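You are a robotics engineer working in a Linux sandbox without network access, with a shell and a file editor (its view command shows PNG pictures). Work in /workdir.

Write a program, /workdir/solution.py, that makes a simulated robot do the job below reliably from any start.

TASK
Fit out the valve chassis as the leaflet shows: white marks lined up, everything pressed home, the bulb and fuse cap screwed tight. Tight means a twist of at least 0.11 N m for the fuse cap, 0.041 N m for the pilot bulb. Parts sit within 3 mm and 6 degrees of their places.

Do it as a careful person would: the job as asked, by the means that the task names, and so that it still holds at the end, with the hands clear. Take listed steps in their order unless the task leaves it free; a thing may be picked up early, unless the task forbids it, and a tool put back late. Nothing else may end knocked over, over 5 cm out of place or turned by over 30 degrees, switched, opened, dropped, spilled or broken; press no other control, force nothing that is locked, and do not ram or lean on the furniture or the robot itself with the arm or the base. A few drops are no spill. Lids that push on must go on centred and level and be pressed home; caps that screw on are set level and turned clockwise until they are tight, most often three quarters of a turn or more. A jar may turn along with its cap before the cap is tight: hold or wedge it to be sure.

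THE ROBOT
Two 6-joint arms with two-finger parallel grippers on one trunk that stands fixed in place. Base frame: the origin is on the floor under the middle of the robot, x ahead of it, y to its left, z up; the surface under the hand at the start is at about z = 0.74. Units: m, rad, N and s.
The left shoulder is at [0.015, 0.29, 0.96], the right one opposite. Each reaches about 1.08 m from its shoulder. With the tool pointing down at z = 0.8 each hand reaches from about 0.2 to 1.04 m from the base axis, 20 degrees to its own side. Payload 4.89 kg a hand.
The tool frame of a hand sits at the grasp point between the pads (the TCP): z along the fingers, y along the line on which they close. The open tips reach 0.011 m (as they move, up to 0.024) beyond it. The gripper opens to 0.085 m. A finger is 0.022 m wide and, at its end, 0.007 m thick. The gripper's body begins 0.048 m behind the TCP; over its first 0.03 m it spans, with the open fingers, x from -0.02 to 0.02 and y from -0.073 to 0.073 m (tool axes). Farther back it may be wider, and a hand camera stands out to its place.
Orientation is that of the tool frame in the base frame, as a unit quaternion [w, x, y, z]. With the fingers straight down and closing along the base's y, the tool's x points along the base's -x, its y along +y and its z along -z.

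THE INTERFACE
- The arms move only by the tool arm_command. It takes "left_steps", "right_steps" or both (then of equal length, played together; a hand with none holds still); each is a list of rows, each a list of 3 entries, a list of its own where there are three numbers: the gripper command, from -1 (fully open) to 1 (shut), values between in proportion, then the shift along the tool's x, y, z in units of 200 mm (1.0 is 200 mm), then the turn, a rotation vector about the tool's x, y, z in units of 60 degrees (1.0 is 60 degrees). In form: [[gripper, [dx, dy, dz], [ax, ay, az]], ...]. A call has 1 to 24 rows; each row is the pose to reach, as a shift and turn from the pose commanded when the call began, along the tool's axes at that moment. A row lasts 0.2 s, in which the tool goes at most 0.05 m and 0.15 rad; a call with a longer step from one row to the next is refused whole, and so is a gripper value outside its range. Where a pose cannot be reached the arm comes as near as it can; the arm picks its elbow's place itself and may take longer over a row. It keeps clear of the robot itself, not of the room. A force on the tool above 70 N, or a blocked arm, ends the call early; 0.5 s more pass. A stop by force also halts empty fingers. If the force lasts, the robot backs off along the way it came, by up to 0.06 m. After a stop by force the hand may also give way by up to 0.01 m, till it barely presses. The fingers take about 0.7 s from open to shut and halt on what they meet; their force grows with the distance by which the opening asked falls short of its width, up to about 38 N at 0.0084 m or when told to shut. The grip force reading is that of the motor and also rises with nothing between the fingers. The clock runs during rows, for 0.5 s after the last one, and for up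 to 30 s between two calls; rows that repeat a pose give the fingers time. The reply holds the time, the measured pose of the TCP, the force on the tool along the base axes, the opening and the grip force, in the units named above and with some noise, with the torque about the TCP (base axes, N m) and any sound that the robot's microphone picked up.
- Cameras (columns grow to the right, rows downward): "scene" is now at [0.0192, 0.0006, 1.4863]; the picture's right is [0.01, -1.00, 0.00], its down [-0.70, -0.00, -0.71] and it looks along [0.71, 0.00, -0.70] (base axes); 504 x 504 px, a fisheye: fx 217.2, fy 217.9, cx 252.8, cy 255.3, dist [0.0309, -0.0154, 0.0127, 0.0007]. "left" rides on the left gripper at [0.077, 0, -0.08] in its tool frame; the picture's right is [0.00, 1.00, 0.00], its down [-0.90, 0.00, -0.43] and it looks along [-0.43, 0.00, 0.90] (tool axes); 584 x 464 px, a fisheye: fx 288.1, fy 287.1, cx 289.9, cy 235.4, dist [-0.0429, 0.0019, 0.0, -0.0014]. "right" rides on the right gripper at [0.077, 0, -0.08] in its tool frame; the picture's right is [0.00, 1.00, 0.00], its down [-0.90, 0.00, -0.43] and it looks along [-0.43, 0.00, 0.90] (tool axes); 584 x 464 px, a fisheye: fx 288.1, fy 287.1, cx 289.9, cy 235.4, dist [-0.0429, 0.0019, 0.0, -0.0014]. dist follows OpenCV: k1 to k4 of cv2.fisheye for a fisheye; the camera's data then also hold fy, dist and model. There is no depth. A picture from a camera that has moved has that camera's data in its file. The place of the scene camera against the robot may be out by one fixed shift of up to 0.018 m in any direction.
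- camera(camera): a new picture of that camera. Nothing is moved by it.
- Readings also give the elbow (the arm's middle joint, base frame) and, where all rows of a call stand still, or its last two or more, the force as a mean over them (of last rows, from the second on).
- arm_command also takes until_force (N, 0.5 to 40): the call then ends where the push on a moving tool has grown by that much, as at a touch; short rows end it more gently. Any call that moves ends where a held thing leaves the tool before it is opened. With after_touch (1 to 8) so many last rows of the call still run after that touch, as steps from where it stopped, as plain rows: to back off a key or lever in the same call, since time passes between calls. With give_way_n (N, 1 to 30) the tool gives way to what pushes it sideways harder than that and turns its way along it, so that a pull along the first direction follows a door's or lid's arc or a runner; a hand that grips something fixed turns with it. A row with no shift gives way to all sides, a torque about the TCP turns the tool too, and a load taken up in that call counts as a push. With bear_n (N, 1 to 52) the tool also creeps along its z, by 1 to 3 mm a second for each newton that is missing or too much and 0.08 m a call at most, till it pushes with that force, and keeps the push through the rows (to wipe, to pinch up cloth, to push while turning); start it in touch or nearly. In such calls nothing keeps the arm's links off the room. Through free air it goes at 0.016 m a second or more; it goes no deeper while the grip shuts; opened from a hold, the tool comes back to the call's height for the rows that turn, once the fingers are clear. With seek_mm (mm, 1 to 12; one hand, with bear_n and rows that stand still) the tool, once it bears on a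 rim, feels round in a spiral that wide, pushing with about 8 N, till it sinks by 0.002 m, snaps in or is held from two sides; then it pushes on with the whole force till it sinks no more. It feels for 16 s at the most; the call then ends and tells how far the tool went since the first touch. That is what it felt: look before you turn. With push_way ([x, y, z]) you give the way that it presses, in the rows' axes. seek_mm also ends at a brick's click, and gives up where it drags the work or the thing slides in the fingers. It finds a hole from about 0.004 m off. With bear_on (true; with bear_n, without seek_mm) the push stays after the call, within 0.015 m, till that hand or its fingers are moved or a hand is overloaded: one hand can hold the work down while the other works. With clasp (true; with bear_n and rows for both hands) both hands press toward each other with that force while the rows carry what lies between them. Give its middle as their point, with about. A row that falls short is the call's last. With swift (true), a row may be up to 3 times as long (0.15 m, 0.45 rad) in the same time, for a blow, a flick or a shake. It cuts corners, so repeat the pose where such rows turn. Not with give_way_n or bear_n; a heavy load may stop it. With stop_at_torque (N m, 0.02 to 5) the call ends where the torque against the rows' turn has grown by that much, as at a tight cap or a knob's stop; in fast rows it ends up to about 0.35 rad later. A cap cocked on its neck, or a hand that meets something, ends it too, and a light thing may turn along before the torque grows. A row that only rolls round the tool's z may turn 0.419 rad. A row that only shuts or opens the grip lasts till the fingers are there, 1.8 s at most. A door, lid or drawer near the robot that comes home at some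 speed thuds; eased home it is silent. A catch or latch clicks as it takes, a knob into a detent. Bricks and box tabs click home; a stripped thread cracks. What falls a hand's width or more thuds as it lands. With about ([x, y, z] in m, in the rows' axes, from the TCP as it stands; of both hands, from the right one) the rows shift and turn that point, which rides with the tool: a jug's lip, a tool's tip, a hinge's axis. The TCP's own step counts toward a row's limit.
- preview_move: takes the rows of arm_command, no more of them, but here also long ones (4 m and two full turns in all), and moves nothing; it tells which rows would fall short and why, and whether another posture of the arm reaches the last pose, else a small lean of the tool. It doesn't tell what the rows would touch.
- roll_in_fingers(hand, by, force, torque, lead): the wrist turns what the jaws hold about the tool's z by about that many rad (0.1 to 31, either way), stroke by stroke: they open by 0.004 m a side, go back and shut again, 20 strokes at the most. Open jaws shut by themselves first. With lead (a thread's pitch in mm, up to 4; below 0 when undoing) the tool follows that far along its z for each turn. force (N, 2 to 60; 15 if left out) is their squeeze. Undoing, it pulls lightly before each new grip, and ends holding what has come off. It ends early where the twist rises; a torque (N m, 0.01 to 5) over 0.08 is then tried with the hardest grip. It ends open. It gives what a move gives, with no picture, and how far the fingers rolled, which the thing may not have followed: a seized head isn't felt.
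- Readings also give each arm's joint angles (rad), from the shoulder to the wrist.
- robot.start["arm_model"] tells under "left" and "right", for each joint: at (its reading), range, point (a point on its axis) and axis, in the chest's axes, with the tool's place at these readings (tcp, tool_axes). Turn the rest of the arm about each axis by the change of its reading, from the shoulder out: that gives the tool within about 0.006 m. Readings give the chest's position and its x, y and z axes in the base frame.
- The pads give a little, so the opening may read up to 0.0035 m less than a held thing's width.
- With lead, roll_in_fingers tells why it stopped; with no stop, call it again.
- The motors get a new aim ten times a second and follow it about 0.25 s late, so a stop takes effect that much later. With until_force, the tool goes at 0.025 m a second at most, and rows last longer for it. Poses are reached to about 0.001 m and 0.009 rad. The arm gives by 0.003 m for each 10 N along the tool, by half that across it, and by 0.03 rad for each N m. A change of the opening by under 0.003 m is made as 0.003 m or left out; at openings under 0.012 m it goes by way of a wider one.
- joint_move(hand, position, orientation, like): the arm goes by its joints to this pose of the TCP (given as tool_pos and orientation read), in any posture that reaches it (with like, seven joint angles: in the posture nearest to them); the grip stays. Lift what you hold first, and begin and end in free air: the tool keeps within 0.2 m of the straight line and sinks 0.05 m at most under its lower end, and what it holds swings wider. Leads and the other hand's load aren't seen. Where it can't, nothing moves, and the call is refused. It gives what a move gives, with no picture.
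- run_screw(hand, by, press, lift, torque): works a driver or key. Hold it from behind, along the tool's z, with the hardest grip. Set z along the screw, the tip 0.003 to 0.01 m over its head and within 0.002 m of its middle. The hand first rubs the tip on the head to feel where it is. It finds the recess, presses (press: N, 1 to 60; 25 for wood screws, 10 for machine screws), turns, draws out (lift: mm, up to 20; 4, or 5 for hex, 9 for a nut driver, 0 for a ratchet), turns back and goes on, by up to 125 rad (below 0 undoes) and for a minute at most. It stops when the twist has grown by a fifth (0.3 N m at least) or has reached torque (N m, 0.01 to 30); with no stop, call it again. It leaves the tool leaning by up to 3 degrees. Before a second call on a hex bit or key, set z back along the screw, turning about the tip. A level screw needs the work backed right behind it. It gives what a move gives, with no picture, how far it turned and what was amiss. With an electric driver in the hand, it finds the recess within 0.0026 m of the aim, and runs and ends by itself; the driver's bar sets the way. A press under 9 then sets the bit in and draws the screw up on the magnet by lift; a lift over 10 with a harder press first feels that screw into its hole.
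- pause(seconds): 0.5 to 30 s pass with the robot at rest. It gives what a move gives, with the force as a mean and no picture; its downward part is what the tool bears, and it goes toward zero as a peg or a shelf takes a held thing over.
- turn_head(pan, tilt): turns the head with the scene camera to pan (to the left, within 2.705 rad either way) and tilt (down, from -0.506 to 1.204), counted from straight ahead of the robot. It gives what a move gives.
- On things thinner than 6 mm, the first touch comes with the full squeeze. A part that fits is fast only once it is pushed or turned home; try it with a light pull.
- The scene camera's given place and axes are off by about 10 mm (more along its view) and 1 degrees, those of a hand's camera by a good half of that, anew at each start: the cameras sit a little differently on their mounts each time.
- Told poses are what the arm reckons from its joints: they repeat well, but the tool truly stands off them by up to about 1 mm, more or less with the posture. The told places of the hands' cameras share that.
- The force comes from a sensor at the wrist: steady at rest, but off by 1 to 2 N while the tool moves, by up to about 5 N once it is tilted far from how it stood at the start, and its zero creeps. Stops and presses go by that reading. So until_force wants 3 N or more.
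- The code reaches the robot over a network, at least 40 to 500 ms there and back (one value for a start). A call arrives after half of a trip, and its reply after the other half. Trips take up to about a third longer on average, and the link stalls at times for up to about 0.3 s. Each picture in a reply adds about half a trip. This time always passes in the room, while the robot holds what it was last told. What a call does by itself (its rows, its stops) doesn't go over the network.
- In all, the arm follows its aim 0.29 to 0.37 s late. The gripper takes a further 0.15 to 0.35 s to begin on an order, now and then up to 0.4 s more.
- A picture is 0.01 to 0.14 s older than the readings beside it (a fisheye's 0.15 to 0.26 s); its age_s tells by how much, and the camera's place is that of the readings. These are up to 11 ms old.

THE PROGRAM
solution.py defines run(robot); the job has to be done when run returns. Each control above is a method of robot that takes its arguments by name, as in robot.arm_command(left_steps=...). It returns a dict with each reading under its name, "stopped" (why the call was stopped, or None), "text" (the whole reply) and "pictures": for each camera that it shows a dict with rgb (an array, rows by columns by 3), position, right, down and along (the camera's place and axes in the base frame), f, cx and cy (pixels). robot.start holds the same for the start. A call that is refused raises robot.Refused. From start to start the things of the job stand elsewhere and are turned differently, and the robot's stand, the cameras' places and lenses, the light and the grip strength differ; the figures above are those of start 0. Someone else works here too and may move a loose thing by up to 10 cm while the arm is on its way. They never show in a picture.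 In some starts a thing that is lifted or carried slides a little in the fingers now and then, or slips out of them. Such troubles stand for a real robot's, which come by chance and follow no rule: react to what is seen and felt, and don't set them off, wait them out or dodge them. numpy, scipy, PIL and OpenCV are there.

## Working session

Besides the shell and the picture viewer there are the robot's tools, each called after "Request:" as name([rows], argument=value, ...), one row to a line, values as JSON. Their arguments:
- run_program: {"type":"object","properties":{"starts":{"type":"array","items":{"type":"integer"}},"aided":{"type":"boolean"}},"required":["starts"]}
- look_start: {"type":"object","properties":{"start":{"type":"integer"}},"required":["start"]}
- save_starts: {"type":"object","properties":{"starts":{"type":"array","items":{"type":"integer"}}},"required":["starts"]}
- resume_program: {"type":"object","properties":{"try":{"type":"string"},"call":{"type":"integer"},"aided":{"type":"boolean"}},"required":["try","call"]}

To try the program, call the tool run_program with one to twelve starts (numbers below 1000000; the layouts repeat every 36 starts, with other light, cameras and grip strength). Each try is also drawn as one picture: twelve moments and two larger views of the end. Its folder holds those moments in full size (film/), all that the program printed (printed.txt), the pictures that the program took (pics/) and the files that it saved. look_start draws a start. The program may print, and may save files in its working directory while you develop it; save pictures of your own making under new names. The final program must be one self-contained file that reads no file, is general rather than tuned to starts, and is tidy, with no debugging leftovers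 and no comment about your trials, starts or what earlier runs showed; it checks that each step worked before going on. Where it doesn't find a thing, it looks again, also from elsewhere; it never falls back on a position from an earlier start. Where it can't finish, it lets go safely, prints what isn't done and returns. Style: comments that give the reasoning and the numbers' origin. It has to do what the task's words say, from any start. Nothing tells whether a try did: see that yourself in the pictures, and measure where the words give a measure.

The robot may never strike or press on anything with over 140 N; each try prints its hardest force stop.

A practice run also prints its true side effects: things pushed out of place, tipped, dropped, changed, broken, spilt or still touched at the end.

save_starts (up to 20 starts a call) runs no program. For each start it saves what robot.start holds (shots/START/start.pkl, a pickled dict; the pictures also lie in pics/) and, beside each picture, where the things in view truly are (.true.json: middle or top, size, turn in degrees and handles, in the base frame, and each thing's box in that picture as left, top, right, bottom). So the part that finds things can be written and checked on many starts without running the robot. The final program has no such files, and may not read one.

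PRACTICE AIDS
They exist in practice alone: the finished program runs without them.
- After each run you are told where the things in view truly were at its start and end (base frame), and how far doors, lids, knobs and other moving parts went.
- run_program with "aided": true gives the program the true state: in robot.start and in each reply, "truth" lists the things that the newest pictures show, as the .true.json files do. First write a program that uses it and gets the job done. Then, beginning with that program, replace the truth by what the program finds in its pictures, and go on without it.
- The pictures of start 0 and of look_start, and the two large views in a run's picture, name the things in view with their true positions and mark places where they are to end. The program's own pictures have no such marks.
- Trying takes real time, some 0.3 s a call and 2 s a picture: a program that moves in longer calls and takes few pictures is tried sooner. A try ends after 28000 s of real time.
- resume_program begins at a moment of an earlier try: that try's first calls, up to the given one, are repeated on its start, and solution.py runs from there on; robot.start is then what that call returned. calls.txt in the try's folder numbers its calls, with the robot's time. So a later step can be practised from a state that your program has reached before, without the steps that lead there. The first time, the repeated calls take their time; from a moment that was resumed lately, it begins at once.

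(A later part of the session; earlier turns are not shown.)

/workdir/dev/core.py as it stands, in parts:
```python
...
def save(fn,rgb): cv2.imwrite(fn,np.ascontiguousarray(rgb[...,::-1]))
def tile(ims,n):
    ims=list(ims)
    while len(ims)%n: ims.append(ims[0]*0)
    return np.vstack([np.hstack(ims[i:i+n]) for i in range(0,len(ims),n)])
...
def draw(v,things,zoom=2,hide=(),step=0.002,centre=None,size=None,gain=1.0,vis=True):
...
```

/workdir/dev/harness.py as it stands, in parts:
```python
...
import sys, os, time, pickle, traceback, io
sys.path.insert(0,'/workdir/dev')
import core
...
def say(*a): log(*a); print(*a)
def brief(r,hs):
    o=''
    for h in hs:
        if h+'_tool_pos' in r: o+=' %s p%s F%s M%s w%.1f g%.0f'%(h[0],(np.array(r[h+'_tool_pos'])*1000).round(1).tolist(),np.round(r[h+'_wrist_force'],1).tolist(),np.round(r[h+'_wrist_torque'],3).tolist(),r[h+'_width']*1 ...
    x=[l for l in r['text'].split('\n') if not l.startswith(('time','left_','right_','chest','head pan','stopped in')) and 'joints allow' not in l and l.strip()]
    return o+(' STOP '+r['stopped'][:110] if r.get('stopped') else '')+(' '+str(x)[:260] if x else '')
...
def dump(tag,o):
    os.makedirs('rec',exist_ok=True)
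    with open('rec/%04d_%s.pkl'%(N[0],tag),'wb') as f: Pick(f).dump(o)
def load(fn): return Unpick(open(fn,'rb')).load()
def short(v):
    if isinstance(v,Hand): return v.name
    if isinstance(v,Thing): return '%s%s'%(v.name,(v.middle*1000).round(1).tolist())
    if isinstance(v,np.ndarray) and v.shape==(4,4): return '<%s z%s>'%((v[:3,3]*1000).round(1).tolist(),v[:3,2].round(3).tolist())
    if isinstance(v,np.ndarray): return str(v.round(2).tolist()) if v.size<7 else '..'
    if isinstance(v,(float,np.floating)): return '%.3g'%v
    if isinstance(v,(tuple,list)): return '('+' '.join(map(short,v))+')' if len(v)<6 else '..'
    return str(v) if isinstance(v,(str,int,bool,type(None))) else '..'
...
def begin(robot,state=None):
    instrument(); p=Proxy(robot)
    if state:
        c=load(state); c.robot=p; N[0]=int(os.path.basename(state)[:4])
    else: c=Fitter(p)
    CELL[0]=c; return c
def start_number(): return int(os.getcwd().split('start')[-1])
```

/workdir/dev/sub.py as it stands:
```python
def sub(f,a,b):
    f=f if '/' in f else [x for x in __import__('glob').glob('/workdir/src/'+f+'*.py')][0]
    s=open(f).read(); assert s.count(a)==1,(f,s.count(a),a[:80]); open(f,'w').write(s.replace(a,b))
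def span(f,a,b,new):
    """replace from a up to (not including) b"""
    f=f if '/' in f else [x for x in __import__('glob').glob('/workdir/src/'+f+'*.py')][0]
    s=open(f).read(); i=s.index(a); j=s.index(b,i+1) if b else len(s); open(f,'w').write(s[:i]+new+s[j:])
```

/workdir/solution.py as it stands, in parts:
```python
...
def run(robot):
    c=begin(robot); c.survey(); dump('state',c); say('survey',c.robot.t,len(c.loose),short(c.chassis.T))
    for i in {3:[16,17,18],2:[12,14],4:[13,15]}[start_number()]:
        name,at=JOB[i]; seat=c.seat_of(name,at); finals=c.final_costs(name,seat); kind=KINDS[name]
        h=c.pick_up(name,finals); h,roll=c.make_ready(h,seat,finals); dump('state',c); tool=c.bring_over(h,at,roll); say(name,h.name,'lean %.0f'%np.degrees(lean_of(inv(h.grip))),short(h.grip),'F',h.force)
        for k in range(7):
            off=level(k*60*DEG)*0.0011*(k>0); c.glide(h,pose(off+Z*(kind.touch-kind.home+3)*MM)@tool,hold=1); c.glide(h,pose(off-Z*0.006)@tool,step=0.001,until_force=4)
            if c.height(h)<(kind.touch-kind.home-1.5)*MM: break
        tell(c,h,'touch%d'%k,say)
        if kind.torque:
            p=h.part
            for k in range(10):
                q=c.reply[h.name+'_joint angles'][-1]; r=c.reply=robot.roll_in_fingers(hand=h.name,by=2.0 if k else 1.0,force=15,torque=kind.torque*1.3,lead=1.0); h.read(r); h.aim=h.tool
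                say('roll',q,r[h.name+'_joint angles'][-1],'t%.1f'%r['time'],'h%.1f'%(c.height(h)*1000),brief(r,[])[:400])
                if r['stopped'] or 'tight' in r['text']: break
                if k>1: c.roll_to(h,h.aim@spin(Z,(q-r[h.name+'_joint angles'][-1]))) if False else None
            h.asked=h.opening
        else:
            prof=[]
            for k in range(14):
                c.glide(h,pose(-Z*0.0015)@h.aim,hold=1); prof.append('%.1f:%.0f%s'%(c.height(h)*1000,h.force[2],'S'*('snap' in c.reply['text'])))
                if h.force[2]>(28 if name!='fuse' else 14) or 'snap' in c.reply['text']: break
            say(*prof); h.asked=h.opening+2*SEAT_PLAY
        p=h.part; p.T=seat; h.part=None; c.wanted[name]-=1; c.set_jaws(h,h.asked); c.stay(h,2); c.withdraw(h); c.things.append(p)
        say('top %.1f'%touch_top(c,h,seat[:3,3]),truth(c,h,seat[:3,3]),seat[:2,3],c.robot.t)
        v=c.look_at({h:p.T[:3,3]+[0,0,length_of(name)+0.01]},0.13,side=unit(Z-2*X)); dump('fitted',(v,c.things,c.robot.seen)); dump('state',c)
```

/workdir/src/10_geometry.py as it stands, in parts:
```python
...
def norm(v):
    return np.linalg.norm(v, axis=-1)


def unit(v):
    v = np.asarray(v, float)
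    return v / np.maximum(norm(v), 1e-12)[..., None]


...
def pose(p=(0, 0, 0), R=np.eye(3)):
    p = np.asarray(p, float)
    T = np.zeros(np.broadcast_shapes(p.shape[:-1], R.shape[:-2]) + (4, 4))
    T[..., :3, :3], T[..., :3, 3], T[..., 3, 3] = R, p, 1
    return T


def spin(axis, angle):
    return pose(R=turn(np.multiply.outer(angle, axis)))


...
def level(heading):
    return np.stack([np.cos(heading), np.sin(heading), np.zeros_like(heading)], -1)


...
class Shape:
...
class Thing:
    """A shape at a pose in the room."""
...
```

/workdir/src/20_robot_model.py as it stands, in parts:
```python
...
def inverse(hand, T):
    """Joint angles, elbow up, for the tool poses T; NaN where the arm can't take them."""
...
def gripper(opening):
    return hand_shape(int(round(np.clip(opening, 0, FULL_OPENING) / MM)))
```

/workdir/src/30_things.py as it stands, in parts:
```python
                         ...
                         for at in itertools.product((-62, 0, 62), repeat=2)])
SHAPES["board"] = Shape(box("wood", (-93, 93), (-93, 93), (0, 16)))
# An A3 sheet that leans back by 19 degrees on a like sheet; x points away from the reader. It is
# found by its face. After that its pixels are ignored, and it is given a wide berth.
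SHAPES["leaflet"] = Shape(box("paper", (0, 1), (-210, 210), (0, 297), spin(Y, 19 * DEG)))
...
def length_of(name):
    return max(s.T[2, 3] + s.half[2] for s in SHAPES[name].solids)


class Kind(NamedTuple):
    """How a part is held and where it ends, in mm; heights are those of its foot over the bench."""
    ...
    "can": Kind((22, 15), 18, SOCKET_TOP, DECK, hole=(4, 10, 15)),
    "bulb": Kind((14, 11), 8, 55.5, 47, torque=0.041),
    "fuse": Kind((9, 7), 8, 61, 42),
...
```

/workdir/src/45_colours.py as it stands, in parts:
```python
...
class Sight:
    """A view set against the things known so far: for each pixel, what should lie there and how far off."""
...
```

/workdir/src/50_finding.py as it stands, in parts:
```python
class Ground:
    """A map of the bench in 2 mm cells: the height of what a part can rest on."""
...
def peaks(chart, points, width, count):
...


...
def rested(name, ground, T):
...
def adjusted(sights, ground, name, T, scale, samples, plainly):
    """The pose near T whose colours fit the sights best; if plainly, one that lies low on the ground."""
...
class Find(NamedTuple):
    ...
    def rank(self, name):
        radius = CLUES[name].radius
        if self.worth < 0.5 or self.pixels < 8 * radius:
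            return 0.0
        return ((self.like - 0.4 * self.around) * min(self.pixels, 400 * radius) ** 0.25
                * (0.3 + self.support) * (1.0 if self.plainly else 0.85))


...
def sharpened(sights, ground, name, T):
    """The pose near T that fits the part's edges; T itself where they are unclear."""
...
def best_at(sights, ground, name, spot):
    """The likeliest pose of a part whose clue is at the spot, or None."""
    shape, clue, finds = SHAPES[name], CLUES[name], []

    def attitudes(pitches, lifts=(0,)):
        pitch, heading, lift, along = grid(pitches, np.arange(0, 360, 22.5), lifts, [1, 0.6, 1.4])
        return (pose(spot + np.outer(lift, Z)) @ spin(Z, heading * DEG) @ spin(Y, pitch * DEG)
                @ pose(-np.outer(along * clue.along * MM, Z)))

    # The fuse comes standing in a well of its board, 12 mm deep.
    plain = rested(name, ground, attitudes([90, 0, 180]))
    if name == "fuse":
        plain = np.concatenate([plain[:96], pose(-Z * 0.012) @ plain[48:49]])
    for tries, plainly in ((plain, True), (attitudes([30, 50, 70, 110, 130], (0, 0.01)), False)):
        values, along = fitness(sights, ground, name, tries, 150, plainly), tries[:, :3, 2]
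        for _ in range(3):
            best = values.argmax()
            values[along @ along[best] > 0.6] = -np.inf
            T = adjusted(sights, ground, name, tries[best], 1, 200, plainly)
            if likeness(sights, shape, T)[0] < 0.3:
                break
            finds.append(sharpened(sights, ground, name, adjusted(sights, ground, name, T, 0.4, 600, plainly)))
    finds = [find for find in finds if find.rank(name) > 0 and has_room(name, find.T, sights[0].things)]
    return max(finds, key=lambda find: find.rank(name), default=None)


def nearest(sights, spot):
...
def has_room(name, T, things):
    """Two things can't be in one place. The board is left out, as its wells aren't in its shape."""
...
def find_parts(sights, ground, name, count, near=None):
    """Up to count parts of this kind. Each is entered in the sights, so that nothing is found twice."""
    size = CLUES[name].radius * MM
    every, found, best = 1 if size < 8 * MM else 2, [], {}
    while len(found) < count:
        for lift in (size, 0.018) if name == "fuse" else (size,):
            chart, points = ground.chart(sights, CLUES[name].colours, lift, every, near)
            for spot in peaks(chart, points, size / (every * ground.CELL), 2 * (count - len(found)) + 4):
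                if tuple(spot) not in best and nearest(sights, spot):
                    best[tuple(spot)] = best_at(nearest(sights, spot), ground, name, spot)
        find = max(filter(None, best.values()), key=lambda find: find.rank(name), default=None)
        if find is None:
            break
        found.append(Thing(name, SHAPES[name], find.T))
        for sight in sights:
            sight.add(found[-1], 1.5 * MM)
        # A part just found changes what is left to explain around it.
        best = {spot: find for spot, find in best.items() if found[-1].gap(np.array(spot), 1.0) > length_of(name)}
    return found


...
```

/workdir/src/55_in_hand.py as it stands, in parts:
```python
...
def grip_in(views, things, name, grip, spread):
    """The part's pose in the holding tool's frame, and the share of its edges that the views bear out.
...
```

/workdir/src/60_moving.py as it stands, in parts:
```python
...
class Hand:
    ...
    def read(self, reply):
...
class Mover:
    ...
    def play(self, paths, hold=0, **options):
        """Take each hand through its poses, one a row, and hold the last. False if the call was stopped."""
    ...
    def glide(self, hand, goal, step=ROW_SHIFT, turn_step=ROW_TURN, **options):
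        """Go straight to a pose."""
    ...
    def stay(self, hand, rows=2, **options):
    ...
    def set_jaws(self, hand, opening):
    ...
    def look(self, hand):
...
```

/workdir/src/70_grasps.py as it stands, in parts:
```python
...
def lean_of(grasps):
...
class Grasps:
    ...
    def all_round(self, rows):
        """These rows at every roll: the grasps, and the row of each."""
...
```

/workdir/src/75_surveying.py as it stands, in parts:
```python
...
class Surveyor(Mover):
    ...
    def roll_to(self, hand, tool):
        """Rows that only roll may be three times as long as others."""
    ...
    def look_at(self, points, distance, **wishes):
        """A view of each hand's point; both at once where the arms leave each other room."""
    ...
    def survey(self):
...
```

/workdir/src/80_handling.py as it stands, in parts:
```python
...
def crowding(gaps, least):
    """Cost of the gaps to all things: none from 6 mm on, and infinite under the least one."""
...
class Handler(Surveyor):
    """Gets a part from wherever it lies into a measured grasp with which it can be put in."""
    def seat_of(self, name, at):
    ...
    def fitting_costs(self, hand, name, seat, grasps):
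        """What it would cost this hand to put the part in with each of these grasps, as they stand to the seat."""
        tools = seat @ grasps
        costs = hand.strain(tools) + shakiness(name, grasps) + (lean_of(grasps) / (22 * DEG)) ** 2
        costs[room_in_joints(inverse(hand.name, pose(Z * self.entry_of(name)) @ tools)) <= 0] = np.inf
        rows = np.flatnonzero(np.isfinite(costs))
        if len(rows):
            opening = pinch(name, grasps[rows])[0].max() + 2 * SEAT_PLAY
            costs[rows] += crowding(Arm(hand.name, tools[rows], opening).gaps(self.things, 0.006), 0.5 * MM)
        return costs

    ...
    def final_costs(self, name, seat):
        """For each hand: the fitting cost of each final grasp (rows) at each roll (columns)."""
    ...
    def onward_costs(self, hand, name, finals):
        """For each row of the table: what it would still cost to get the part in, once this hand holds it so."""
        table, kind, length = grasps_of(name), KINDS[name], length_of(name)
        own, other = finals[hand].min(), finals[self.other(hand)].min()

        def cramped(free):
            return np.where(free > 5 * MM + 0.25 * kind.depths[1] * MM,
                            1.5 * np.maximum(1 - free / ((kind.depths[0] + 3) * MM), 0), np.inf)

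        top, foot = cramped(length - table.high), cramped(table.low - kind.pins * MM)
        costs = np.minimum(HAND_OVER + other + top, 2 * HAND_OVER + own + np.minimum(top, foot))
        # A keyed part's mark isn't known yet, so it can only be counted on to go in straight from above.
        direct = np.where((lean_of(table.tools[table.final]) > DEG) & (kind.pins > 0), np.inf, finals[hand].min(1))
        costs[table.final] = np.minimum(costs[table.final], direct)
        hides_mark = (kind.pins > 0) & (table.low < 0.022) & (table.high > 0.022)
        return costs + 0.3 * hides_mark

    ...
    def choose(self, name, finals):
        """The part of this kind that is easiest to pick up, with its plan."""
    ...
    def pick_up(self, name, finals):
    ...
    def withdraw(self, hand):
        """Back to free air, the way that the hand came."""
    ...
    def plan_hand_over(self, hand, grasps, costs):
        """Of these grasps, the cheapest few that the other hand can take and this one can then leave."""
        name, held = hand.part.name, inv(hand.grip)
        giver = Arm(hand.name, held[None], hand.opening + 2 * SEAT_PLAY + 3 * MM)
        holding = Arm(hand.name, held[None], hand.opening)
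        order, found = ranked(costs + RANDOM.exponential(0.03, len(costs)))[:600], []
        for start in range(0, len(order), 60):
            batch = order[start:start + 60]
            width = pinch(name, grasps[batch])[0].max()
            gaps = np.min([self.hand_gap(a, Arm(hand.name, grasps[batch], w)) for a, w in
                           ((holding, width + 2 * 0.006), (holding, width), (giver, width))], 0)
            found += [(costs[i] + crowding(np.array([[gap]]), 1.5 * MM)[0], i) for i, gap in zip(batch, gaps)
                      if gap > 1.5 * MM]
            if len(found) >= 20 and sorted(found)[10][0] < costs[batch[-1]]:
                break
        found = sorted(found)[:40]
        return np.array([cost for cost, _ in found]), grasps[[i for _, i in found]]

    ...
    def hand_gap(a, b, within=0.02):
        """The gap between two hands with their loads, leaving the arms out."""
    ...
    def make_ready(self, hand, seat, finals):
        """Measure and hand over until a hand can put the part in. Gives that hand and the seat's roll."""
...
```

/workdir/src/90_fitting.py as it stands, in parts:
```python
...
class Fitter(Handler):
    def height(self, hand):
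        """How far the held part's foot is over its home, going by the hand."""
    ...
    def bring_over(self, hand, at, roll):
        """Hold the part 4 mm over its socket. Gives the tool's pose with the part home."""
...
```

View /workdir/tmp/a.png

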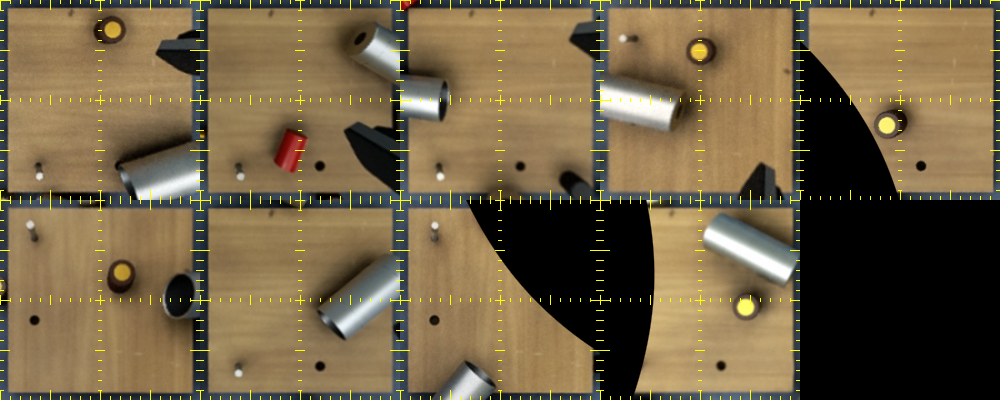

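```bash
cd /workdir; export OMP_NUM_THREADS=1 OPENBLAS_NUM_THREADS=1; cat > tmp/e.py <<'E'
import sys; sys.path.insert(0,'/workdir/dev')
from sub import *
sub('50','''    # The fuse comes standing in a well of its board, 12 mm deep.
    plain = rested(name, ground, attitudes([90, 0, 180]))
    if name == "fuse":
        plain = np.concatenate([plain[:96], pose(-Z * 0.012) @ plain[48:49]])
''','''    plain = rested(name, ground, attitudes([90, 0, 180]))
''')
sub('50','''        for lift in (size, 0.018) if name == "fuse" else (size,):
            chart, points = ground.chart(sights, CLUES[name].colours, lift, every, near)
            for spot in peaks(chart, points, size / (every * ground.CELL), 2 * (count - len(found)) + 4):
                if tuple(spot) not in best and nearest(sights, spot):
                    best[tuple(spot)] = best_at(nearest(sights, spot), ground, name, spot)
        find = max(filter(None, best.values()), key=lambda find: find.rank(name), default=None)
        if find is None:
            break
''','''        find = fuse_in_well(sights, ground) if name == "fuse" else None
        if find is None:
            chart, points = ground.chart(sights, CLUES[name].colours, size, every, near)
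            for spot in peaks(chart, points, size / (every * ground.CELL), 2 * (count - len(found)) + 4):
                if tuple(spot) not in best and nearest(sights, spot):
                    best[tuple(spot)] = best_at(nearest(sights, spot), ground, name, spot)
            find = best_of(name, best.values())
        if find is None:
            break
''')
sub('50','''    finds = [find for find in finds if find.rank(name) > 0 and has_room(name, find.T, sights[0].things)]
    return max(finds, key=lambda find: find.rank(name), default=None)
''','''    return best_of(name, [find for find in finds if has_room(name, find.T, sights[0].things)])


def best_of(name, finds):
    return max((find for find in finds if find and find.rank(name) > 0), key=lambda find: find.rank(name), default=None)


def fuse_in_well(sights, ground):
    """The fuse is thin and dull, so it is first looked for in its board's well, at each quarter turn of the board."""
    finds = []
    for board in (thing for thing in sights[0].things if thing.name == "board"):
        for T in board.T @ spin(Z, np.arange(4) * 90 * DEG) @ pose(FUSE_WELL):
            near = nearest(sights, T[:3, 3])
            if near:
                finds.append(sharpened(near, ground, "fuse", adjusted(near, ground, "fuse", T, 0.7, 600, True)))
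    return best_of("fuse", finds)
''')
sub('30','''SHAPES["board"] = Shape(box("wood", (-93, 93), (-93, 93), (0, 16)))
''','''SHAPES["board"] = Shape(box("wood", (-93, 93), (-93, 93), (0, 16)))
FUSE_WELL = np.array([-66, 61.5, 4]) * MM  # the floor of the board's well for the fuse
''')
span('30','    "bulb": Kind','}\n','''    "bulb": Kind((14, 11, 8), 8, 55.5, 47, torque=0.041),
    "fuse": Kind((9, 7), 8, 61, 42),
    "hood": Kind((18, 12, 9), 12, 55.5, 43, hole=(4, 8, 10)),
    "fuse cap": Kind((12, 9, 7), 9, 61, 54, torque=0.11, hole=(4, 7.5, 9)),
    "small knob": Kind((11, 8), 9, 55.5, 44, hole=(1.5, 4.5, 6)),
    "tuning knob": Kind((11, 8), 9, 55.5, 44, hole=(1.5, 4.5, 6)),
''')
E
python tmp/e.py; cat > tmp/t1.py <<'E'
import sys,glob; sys.path.insert(0,'/workdir/dev')
from harness import *
from vsurvey import truth_of
for run in ['runs/015_start%d'%s for s in (0,1,2,4,5,6,7,8,9)]+['runs/016_start%d'%s for s in (2,3,4)]:
    c,views=load(glob.glob(run+'/rec/*find_missing*')[0]); b=[t for t in c.things if t.name=='board'][0]; g=Ground(c.things); S=[Sight(v,c.things) for v in views]
    o=[]
    for T in b.T @ spin(Z, np.arange(4) * 90 * DEG) @ pose(FUSE_WELL):
        n=nearest(S,T[:3,3]); f=sharpened(n,g,'fuse',adjusted(n,g,'fuse',T,0.7,600,True)); o.append('%.2f/%.2f/%.2f/%d(%.1f)'%(f.like,f.around,f.support,f.pixels,norm(f.T[:3,3]-T[:3,3])*1000))
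    print(run[5:],o)
E
python tmp/t1.py
```

```text
015_start0 ['1.92/-2.12/0.72/303(0.7)', '0.58/0.42/0.27/356(4.3)', '-2.50/-2.50/0.00/276(4.5)', '-2.50/-2.49/0.01/346(6.2)']
015_start1 ['1.83/-2.42/0.76/343(0.5)', '-2.50/-2.50/0.03/172(5.8)', '-0.16/-0.79/0.26/366(6.4)', '-2.50/-2.50/0.00/255(3.6)']
015_start2 ['1.86/-2.28/0.67/392(0.2)', '0.22/-1.11/0.29/356(4.1)', '-2.50/-2.50/0.00/280(4.1)', '-2.47/-2.47/0.02/350(5.4)']
015_start4 ['-2.29/-2.35/0.08/359(4.4)', '-2.50/-2.50/0.01/298(2.1)', '-2.50/-2.50/0.05/340(1.5)', '1.87/-1.64/0.75/308(0.5)']
015_start5 ['1.86/-2.48/0.69/361(0.3)', '-2.50/-2.50/0.02/289(4.9)', '-2.50/-2.50/0.01/384(3.9)', '-2.50/-2.50/0.00/347(4.4)']
015_start6 ['-2.41/-2.48/0.03/355(6.9)', '-2.38/-2.48/0.03/375(6.5)', '-2.50/-2.50/0.00/384(5.3)', '1.85/-2.37/0.76/342(0.6)']
015_start7 ['1.89/-1.97/0.79/294(0.3)', '-2.21/-2.33/0.00/293(0.8)', '-2.50/-2.50/0.05/394(5.1)', '-2.50/-2.50/0.00/266(1.8)']
015_start8 ['-1.06/-0.51/0.17/256(2.8)', '-2.50/-2.50/0.12/373(3.2)', '-2.50/-2.50/0.00/379(3.8)', '1.91/-2.36/0.76/395(0.8)']
015_start9 ['1.92/-1.99/0.64/266(0.4)', '-2.46/-2.49/0.01/353(4.8)', '0.13/0.20/0.42/312(4.9)', '-2.43/-2.47/0.02/350(8.2)']
016_start2 ['1.75/-2.33/0.74/391(0.6)', '0.14/-1.21/0.33/352(4.9)', '-2.50/-2.50/0.00/289(3.2)', '-2.50/-2.50/0.02/322(6.0)']
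016_start3 ['1.81/-2.38/0.66/392(0.2)', '0.04/-1.13/0.40/374(5.4)', '-2.50/-2.50/0.04/291(1.6)', '-2.49/-2.49/0.01/267(4.2)']
016_start4 ['-2.24/-2.38/0.04/361(4.9)', '-2.50/-2.50/0.07/297(3.6)', '-2.50/-2.50/0.06/342(2.3)', '1.92/-1.81/0.77/312(0.7)']
```

```bash
cd /workdir; sed -i 's/{3:\[16,17,18\],2:\[12,14\],4:\[13,15\]}/{2:[12,14],0:[13,15,18]}/' solution.py; grep -n "start_number" solution.py | cut -c1-100
```

```text
11:    for i in {2:[12,14],0:[13,15,18]}[start_number()]:
```

Request:
run_program(starts=[0,2], aided=true)

```text
start 0: the program crashed; ended at 381 s after 127 calls; force stops 0; side effects: none; picture: runs/017_start0/film.png
truly, at the start (base frame, m): valve chassis middle [0.783, -0.07, 0.787], turned -90.0 degrees; long fuse middle [0.707, -0.318, 0.76], turned -90.0 degrees; rectifier valve middle [0.944, 0.36, 0.758], turned 177.0 degrees; smoothing capacitor middle [0.656, 0.335, 0.755], turned 133.0 degrees; output valve middle [0.624, 0.24, 0.755], turned 124.0 degrees; output valve middle [0.926, -0.069, 0.755], turned 142.0 degrees; small valve middle [0.761, 0.385, 0.754], turned -72.0 degrees; small valve middle [0.623, 0.14, 0.754], turned -70.0 degrees; small valve middle [0.617, 0.042, 0.754], turned 48.0 degrees; coil module middle [0.925, 0.229, 0.756], turned 70.0 degrees; coil module middle [0.932, 0.096, 0.756], turned 123.0 degrees; screening can middle [0.644, -0.154, 0.759], turned -68.0 degrees; screening can middle [0.65, -0.355, 0.759], turned 72.0 degrees; screening can middle [0.709, -0.439, 0.775], turned -14.0 degrees; pilot bulb middle [0.756, -0.265, 0.746], turned -2.0 degrees; fuse cap middle [0.926, -0.123, 0.75], turned -156.0 degrees
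truly, at the end (base frame, m): valve chassis middle [0.783, -0.07, 0.787], turned -90.0 degrees; rectifier valve middle [0.944, 0.36, 0.758], turned 177.0 degrees; smoothing capacitor middle [0.656, 0.335, 0.755], turned 133.0 degrees; output valve middle [0.624, 0.24, 0.755], turned 124.0 degrees; output valve middle [0.926, -0.069, 0.755], turned 142.0 degrees; small valve middle [0.761, 0.385, 0.754], turned -72.0 degrees; small valve middle [0.623, 0.14, 0.754], turned -70.0 degrees; small valve middle [0.617, 0.042, 0.754], turned 48.0 degrees; coil module middle [0.925, 0.229, 0.756], turned 70.0 degrees; coil module middle [0.932, 0.096, 0.756], turned 123.0 degrees; screening can middle [0.644, -0.154, 0.759], turned -68.0 degrees; screening can middle [0.65, -0.355, 0.759], turned 72.0 degrees; screening can middle [0.714, -0.438, 0.775], turned 15.0 degrees; pilot bulb middle [0.756, -0.265, 0.746], turned -2.0 degrees; fuse cap middle [0.717, 0.058, 0.804], turned 49.0 degrees; bulb hood middle [0.896, -0.35, 0.75], turned 179.0 degrees
survey 74.2 19 <[783.3, -70.2, 740.0] z[0.0, 0.0, 1.0]>
fuse right lean 1 <[0.0, 0.1, 46.5] z[-0.011, -0.001, -1.0]> F [-0.9 -0.2  0.9]
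touch0 h-1.1 F [ 0.2 -1.8  1.8] Mz 0.030 w6.0 []
-1.1:4 -1.1:8 -1.1:9 -1.1:13 -1.1:15
top 72.2 [([0.717, 0.058, 0.796], 105.0, 0, [0.78, 0.812])] [0.717 0.058] 176.6
fuse cap right lean 14 <[3.8, -0.1, 34.7] z[-0.246, -0.0, -0.969]> F [-1.6 -1.1  2.1]
touch0 h3.2 F [-0.7 -1.1  2.2] Mz -0.020 w19.2 []
roll -2.478 -1.496 t254.5 h3.6  ['fingers rolled: 0.995', 'strokes: 2']
roll -1.496 0.51 t263.7 h4.6  ['fingers rolled: 2.007', 'strokes: 2']
roll 0.51 2.508 t274.4 h3.2  ['fingers rolled: 2.007', 'strokes: 2']
roll 2.508 2.403 t298.7 h3.8  ['fingers rolled: 2.007', 'strokes: 2']
roll 2.403 2.309 t321.8 h5.2  ['fingers rolled: 2.007', 'strokes: 2']
roll 2.309 2.208 t345.4 h5.2  ['fingers rolled: 2.007', 'strokes: 2']
roll 2.208 1.782 t375.5 h6.7  STOP the twist at the wrist rose to the torque asked for ['fingers rolled: 1.292', 'strokes: 3', 'stopped: the twist at the wrist rose to the torque asked for']
Traceback (most recent call last):
  File "solution.py", line 32, in run
    p=h.part; p.T=seat; h.part=None; c.wanted[name]-=1; c.set_jaws(h,h.asked); c.stay(h,2); c.withdraw(h); c.things.append(p)
                                                                                            ~~~~~~~~~~^^^
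  File "/workdir/src/80_handling.py", line 177, in withdraw
    raise Trouble(f"the {hand.name} hand is held back: {self.halt}")
core.Trouble: the right hand is held back: a pose was out of reach

start 2: the program crashed; ended at 120 s after 67 calls; force stops 0; side effects: wj lamp is still touched; picture: runs/017_start2/film.png
truly, at the start (base frame, m): valve chassis middle [0.783, -0.02, 0.787], turned -90.0 degrees; long fuse middle [0.707, -0.268, 0.76], turned -90.0 degrees; rectifier valve middle [0.958, 0.03, 0.758], turned -68.0 degrees; smoothing capacitor middle [0.627, 0.135, 0.756], turned -163.0 degrees; output valve middle [0.649, 0.426, 0.755], turned 112.0 degrees; output valve middle [0.819, 0.464, 0.755], turned 14.0 degrees; small valve middle [0.949, 0.141, 0.754], turned 31.0 degrees; small valve middle [0.61, -0.046, 0.754], turned -150.0 degrees; small valve middle [0.625, 0.047, 0.754], turned 63.0 degrees; coil module middle [0.976, 0.37, 0.756], turned 46.0 degrees; coil module middle [0.612, 0.271, 0.756], turned -83.0 degrees; screening can middle [0.641, -0.331, 0.766], turned 129.0 degrees; screening can middle [0.678, -0.478, 0.759], turned -57.0 degrees; screening can middle [0.782, -0.232, 0.774], turned 82.0 degrees; pilot bulb middle [0.655, -0.195, 0.746], turned 170.0 degrees; fuse cap middle [0.693, -0.398, 0.766], turned 143.0 degrees
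truly, at the end (base frame, m): valve chassis middle [0.783, -0.02, 0.787], turned -90.0 degrees; long fuse middle [0.707, -0.268, 0.76], turned -90.0 degrees; rectifier valve middle [0.958, 0.03, 0.758], turned -68.0 degrees; smoothing capacitor middle [0.627, 0.135, 0.756], turned -163.0 degrees; output valve middle [0.649, 0.426, 0.755], turned 112.0 degrees; output valve middle [0.819, 0.464, 0.755], turned 14.0 degrees; small valve middle [0.949, 0.141, 0.754], turned 31.0 degrees; small valve middle [0.61, -0.046, 0.754], turned -150.0 degrees; small valve middle [0.625, 0.047, 0.754], turned 63.0 degrees; coil module middle [0.976, 0.37, 0.756], turned 46.0 degrees; coil module middle [0.612, 0.271, 0.756], turned -83.0 degrees; screening can middle [0.641, -0.331, 0.766], turned 129.0 degrees; screening can middle [0.678, -0.478, 0.759], turned -57.0 degrees; screening can middle [0.782, -0.232, 0.774], turned 82.0 degrees; pilot bulb middle [0.673, -0.231, 0.869], turned 131.0 degrees; fuse cap middle [0.693, -0.398, 0.766], turned 143.0 degrees
survey 65.0 19 <[783.4, -20.1, 740.0] z[0.0, 0.0, 1.0]>
Traceback (most recent call last):
  File "solution.py", line 13, in run
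    h=c.pick_up(name,finals); h,roll=c.make_ready(h,seat,finals); dump('state',c); tool=c.bring_over(h,at,roll); say(name,h.name,'lean %.0f'%np.degrees(lean_of(inv(h.grip))),short(h.grip),'F',h.force)
                                     ~~~~~~~~~~~~^^^^^^^^^^^^^^^
  File "/workdir/dev/harness.py", line 60, in g
    try: r=f(*a,**k)
           ~^^^^^^^^
  File "/workdir/src/80_handling.py", line 340, in make_ready
    raise Trouble(f"no grasp of the {name} will do to put it in")
core.Trouble: no grasp of the bulb will do to put it in
```

```bash
cd /workdir; export OMP_NUM_THREADS=1 OPENBLAS_NUM_THREADS=1; grep -E "^#" runs/017_start2/log.txt | tail -7 | cut -c1-200;  grep -E "^#" runs/017_start0/log.txt | grep -v route | tail -14 | cut -c1-200; cat dev/vgrip.py; cat > tmp/t1.py <<'E'
import sys,glob; sys.path.insert(0,'/workdir/dev')
from harness import *
(a,k,seen)=load(sorted(glob.glob('runs/017_start2/rec/*grip_in*'))[-1]); g,s=grip_in(*a)
print(short(g),s)
t=grasps_of('bulb'); gr,row=t.all_round(t.final); held=inv(g)
for w0,w in ((0.0119,0.024),(0.0119,0.012),(0.0229,0.012)):
    gap=Handler.hand_gap(Arm('left',held[None],w0),Arm('left',gr,w))
    print(w0,w,[(round(np.degrees(lean_of(t.tools[r]))),round((t.tools[r]@[0,0,0.024,1])[2]*1000),round(gap[row==r].max()*1000,1)) for r in np.unique(row)[::2]])
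vs=a[0]; save('tmp/a.png',tile([draw(v,[Thing('b',SHAPES['bulb'],v.holder@g),Thing('h',gripper(0.0119),v.holder)],zoom=2,centre=(v.holder@g)[:3,3],size=(240,240),gain=1.5) for v in vs],4))
E
python tmp/t1.py
```

```text
# meeting left -> (<[679.3, -225.7, 867.8] z[0.597, -0.709, -0.376]> ..) cpu 0.1
# route  -> (.. ..) cpu 0.0
# show left -> (.. .. .. ..) cpu 0.4
# grip_in bulb -> (<[-6.8, -0.1, 22.9] z[1.0, 0.001, -0.012]> 0.623) cpu 0.5
# plan_hand_over left -> ([] []) cpu 2.2
# plan_hand_over left -> ([] []) cpu 2.1
# make_ready TROUBLE no grasp of the bulb will do to put it in
# found
# refresh  -> None cpu 0.1
# plan_pick fuse cap[926.3, -123.3, 750.5] -> (1.88 right <[-5.5, 0.0, -14.6] z[0.259, -0.0, 0.966]> 0.038) cpu 0.4
# found
# refresh  -> None cpu 0.1
# located fuse cap[925.6, -121.8, 750.5] -> <[926.4, -123.3, 760.9] z[0.0, -0.0, -1.0]> cpu 0.2
# pick_up fuse cap -> right cpu 1.4
# meeting right -> (<[640.8, -129.7, 855.8] z[-0.717, 0.604, -0.347]> ..) cpu 0.1
# show right -> (.. .. .. ..) cpu 0.5
# grip_in fuse cap -> (<[-1.4, -0.1, 14.4] z[0.246, 0.0, 0.969]> 0.543) cpu 0.5
# meeting right -> (<[648.6, -300.0, 905.7] z[-0.834, 0.551, 0.036]> ..) cpu 0.1
# hole_contrast fuse cap -> 0.894 cpu 0.0
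# plan_hand_over right -> ([] []) cpu 4.1
# make_ready right -> (right 4.45) cpu 5.4
import sys,glob; sys.path.insert(0,'/workdir/dev')
from harness import *
ims=[]; Z_=float(os.environ.get('Z',1)); S=int(os.environ.get('S',250)); which=eval(os.environ.get('V','range(4)'))
for fn in sys.argv[1:]:
    (views,things,name,grip,spread),k,truth=load(fn); g,sup=grip_in(views,things,name,grip,spread)[:2]; print(fn,name,short(grip),short(g),'%.2f'%sup)
    for i in which:
        v=views[i]; t=Thing(name,SHAPES[name],v.holder@g); ims.append(draw(v,[t]*int(os.environ.get('D',1)),zoom=Z_,hide=v.body,step=0.003,centre=t.middle,size=(S,S),gain=1.3))
save('tmp/a.png',tile(ims,int(os.environ.get('N',4))))
<[-6.3, 0.0, 23.0] z[1.0, 0.0, -0.017]> 0.6114754098360656
0.0119 0.024 [(0, 13, np.float64(-1.5)), (0, 16, np.float64(-1.1)), (0, 19, np.float64(1.9)), (10, 14, np.float64(-1.5)), (10, 17, np.float64(-0.8)), (10, 20, np.float64(1.7)), (20, 14, np.float64(-1.5)), (20, 17, np.float64(-0.8)), (20, 20, np.float64(1.2)), (30, 14, np.float64(-1.5)), (30, 17, np.float64(-0.7)), (30, 20, np.float64(0.6)), (40, 14, np.float64(-1.5)), (40, 17, np.float64(-0.6)), (40, 20, np.float64(0.4))]
0.0119 0.012 [(0, 13, np.float64(-1.9)), (0, 16, np.float64(-1.5)), (0, 19, np.float64(1.5)), (10, 14, np.float64(-1.9)), (10, 17, np.float64(-1.3)), (10, 20, np.float64(1.3)), (20, 14, np.float64(-1.9)), (20, 17, np.float64(-1.5)), (20, 20, np.float64(0.8)), (30, 14, np.float64(-1.9)), (30, 17, np.float64(-1.3)), (30, 20, np.float64(0.1)), (40, 14, np.float64(-1.9)), (40, 17, np.float64(-1.3)), (40, 20, np.float64(-0.6))]
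0.0229 0.012 [(0, 13, np.float64(0.4)), (0, 16, np.float64(0.4)), (0, 19, np.float64(1.5)), (10, 14, np.float64(0.1)), (10, 17, np.float64(0.5)), (10, 20, np.float64(2.4)), (20, 14, np.float64(-0.7)), (20, 17, np.float64(1.2)), (20, 20, np.float64(2.0)), (30, 14, np.float64(0.3)), (30, 17, np.float64(1.3)), (30, 20, np.float64(2.0)), (40, 14, np.float64(-0.6)), (40, 17, np.float64(0.9)), (40, 20, np.float64(2.0))]
```

```bash
cd /workdir; export OMP_NUM_THREADS=1 OPENBLAS_NUM_THREADS=1; cat > tmp/e.py <<'E'
import sys; sys.path.insert(0,'/workdir/dev')
from sub import *
span('30','    "fuse": Kind','    "hood"','''    "fuse": Kind((9, 7), 8, 61, DECK),
''')
span('30','    "fuse cap": Kind','}\n','''    "fuse cap": Kind((12, 9, 7), 9, 61, 53.5, torque=0.11, hole=(4, 7.5, 9)),
    "small knob": Kind((11, 8, 6.5), 9, 55.5, 44, hole=(1.5, 4.5, 6)),
    "tuning knob": Kind((11, 8, 6.5), 9, 55.5, 44, hole=(1.5, 4.5, 6)),
''')
span('80','        def cramped(free):','        top, foot =','''        # Round a thick part the two hands' fingers can interleave; on a thin one they take a stretch each.
        least = (kind.depths[-1] + 3) * MM if table.width.max() < 0.028 else (5 + kind.depths[-1] / 4) * MM

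        def cramped(free):
            return np.where(free > least, 1.5 * np.maximum(1 - free / ((kind.depths[0] + 3) * MM), 0), np.inf)

''')
sub('80','''found += [(costs[i] + crowding(np.array([[gap]]), 1.5 * MM)[0], i) for i, gap in zip(batch, gaps)
                      if gap > 1.5 * MM]''','''found += [(costs[i] + crowding(np.array([[gap]]), MM)[0], i) for i, gap in zip(batch, gaps) if gap > MM]''')
sub('80','''        rows = np.flatnonzero(np.isfinite(costs))
        if len(rows):''','''        if KINDS[name].torque:
            costs[lean_of(grasps) > 5 * DEG] = np.inf
        rows = np.flatnonzero(np.isfinite(costs))
        if len(rows):''')
sub('50','''                * (0.3 + self.support) * (1.0 if self.plainly else 0.85))''','''                * (0.3 + self.support) * (1.0 if self.plainly else 0.85)
                * (0.7 if name == "fuse cap" and self.T[2, 2] < -0.9 else 1.0))''')
E
python tmp/e.py; cat > solution.py <<'E'
import sys; sys.path.insert(0,'/workdir/dev')
from harness import *
def tell(c,h,tag,out=log):
    out(tag,'h%.1f'%(c.height(h)*1000 if h.part else 0),'F',h.force.round(1),'Mz %.3f'%h.torque[2],'w%.1f'%(h.opening*1000),[l[:200] for l in c.reply['text'].split('\n') if l.startswith(('heard','the '))])
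def truth(c,h,p):
    c.look(h); return [(t['centre'],t['yaw'],t['tilt'],t['foot_top_z']) for t in c.robot.seen if norm(np.array(t['centre'][:2])-p[:2])<0.02 and 'chassis' not in t['name']]
def touch_top(c,h,p):
    c.set_jaws(h,0); T=h.aim.copy(); T[:2,3]=p[:2]-T[:2,2]*0.024; c.glide(h,T,hold=2); c.glide(h,pose(-Z*0.06)@T,step=0.002,until_force=4); z=(h.tool[2,3]+h.tool[2,2]*0.024-0.74)*1000; c.glide(h,T,step=0.02); return z
def run(robot):
    c=begin(robot); c.survey(); dump('state',c); say('survey',c.robot.t,len(c.loose),short(c.chassis.T))
    for i in {2:[12,14],0:[13,15,18]}[start_number()]:
        name,at=JOB[i]; seat=c.seat_of(name,at); finals=c.final_costs(name,seat); kind=KINDS[name]
        h=c.pick_up(name,finals); h,roll=c.make_ready(h,seat,finals); dump('state',c)
        if kind.torque:
            q=inverse(h.name,seat@spin(Z,ROLLS)@inv(h.grip))[:,5]; roll=ROLLS[np.abs(q).argmin()]
        tool=c.bring_over(h,at,roll); say(name,h.name,'lean %.0f'%np.degrees(lean_of(inv(h.grip))),short(h.grip),'F',h.force)
        for k in range(7):
            off=level(k*60*DEG)*0.0011*(k>0); c.glide(h,pose(off+Z*(kind.touch-kind.home+3)*MM)@tool,hold=1); c.glide(h,pose(off-Z*0.006)@tool,step=0.001,until_force=4)
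            if c.height(h)<(kind.touch-kind.home-1.5)*MM: break
        tell(c,h,'touch%d'%k,say); dump('state',c)
        if kind.torque:
            p=h.part; T0=h.aim
            for k in range(10):
                q=c.reply[h.name+'_joint angles'][-1]; r=c.reply=robot.roll_in_fingers(hand=h.name,by=1.5,force=10,torque=kind.torque*1.4,lead=2.0); h.read(r); h.aim=h.tool; h.asked=h.opening
                say('roll',q,r[h.name+'_joint angles'][-1],'t%.1f'%r['time'],'h%.1f w%.1f'%(c.height(h)*1000,h.opening*1000),brief(r,[])[:170],truth(c,h,seat[:3,3]))
                T=T0.copy(); T[2,3]=h.aim[2,3]; c.roll_to(h,T)
                if r['stopped']: break
            c.set_jaws(h,0); o=[]
            for k in range(14):
                c.stay(h,3); o.append('%.3f%s'%(h.torque[2],'C'*('crack' in c.reply['text']))); c.play({h:(h.aim@spin(Z,0.02))[None]}); o[-1]+='C'*('crack' in c.reply['text'])
            say(*o); h.asked=h.opening+2*SEAT_PLAY
        else:
            prof=[]
            for k in range(14):
                c.glide(h,pose(-Z*0.0015)@h.aim,hold=1); prof.append('%.1f:%.0f%s'%(c.height(h)*1000,h.force[2],'S'*('snap' in c.reply['text'])))
                if h.force[2]>(28 if name!='fuse' else 7) or 'snap' in c.reply['text']: break
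            say(*prof); h.asked=h.opening+2*SEAT_PLAY
        p=h.part; p.T=seat; h.part=None; c.wanted[name]-=1; c.set_jaws(h,h.asked); c.stay(h,2); h.way_out=pose(Z*0.04)@h.aim; c.withdraw(h); c.things.append(p)
        say('top %.1f'%touch_top(c,h,seat[:3,3]),truth(c,h,seat[:3,3]),seat[:2,3],c.robot.t)
        v=c.look_at({h:p.T[:3,3]+[0,0,length_of(name)+0.01]},0.13,side=unit(Z-2*X)); dump('fitted',(v,c.things,c.robot.seen)); dump('state',c)
E
cat > tmp/t1.py <<'E'
import sys,glob; sys.path.insert(0,'/workdir/dev')
from harness import *
for run,names in (('017_start2',[12,14,15,16,18]),('017_start0',[12,15,18])):
    c=load(f'runs/{run}/rec/0050_state.pkl' if run[-1]=='2' else sorted(glob.glob(f'runs/{run}/rec/*state*'))[0])
    for i in names:
        name,at=JOB[i]; fin=c.final_costs(name,c.seat_of(name,at))
        try: (cost,h,g,w),p=c.choose(name,fin); print(run,name,round(cost,2),h.name,short(inv(g)),short(p.T))
        except Trouble as e: print(e)
E
python tmp/t1.py
```

```text
017_start2 bulb 2.27 left <[-5.0, -0.0, 22.5] z[1.0, 0.0, -0.0]> <[642.9, -191.9, 747.3] z[0.971, -0.224, -0.087]>
017_start2 hood 1.5 right <[1.0, -0.0, 20.3] z[-1.0, -0.0, -0.0]> <[897.5, -220.9, 750.2] z[-0.812, -0.584, 0.002]>
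017_start2 fuse cap 0.12 right <[-0.0, 0.0, 33.3] z[-0.0, 0.0, -1.0]> <[692.7, -398.1, 755.9] z[-0.0, -0.0, 1.0]>
017_start2 small knob 0.07 right <[0.0, -0.0, 31.1] z[0.0, -0.0, -1.0]> <[886.1, -465.5, 739.9] z[-0.0, 0.0, 1.0]>
017_start2 tuning knob 0.07 right <[-0.0, -0.0, 30.4] z[-0.0, -0.0, -1.0]> <[904.1, -357.8, 739.8] z[0.0, -0.0, 1.0]>
017_start0 bulb 2.72 right <[-5.0, -0.0, 22.5] z[1.0, 0.0, -0.0]> <[770.2, -264.9, 747.6] z[-0.996, 0.026, -0.086]>
017_start0 fuse cap 1.87 right <[-1.0, -0.0, 17.5] z[0.259, -0.0, 0.966]> <[926.4, -123.0, 761.0] z[0.0, -0.0, -1.0]>
017_start0 tuning knob 0.23 right <[-0.0, -0.0, 30.4] z[-0.0, -0.0, -1.0]> <[658.6, -281.7, 739.9] z[0.0, 0.0, 1.0]>
```

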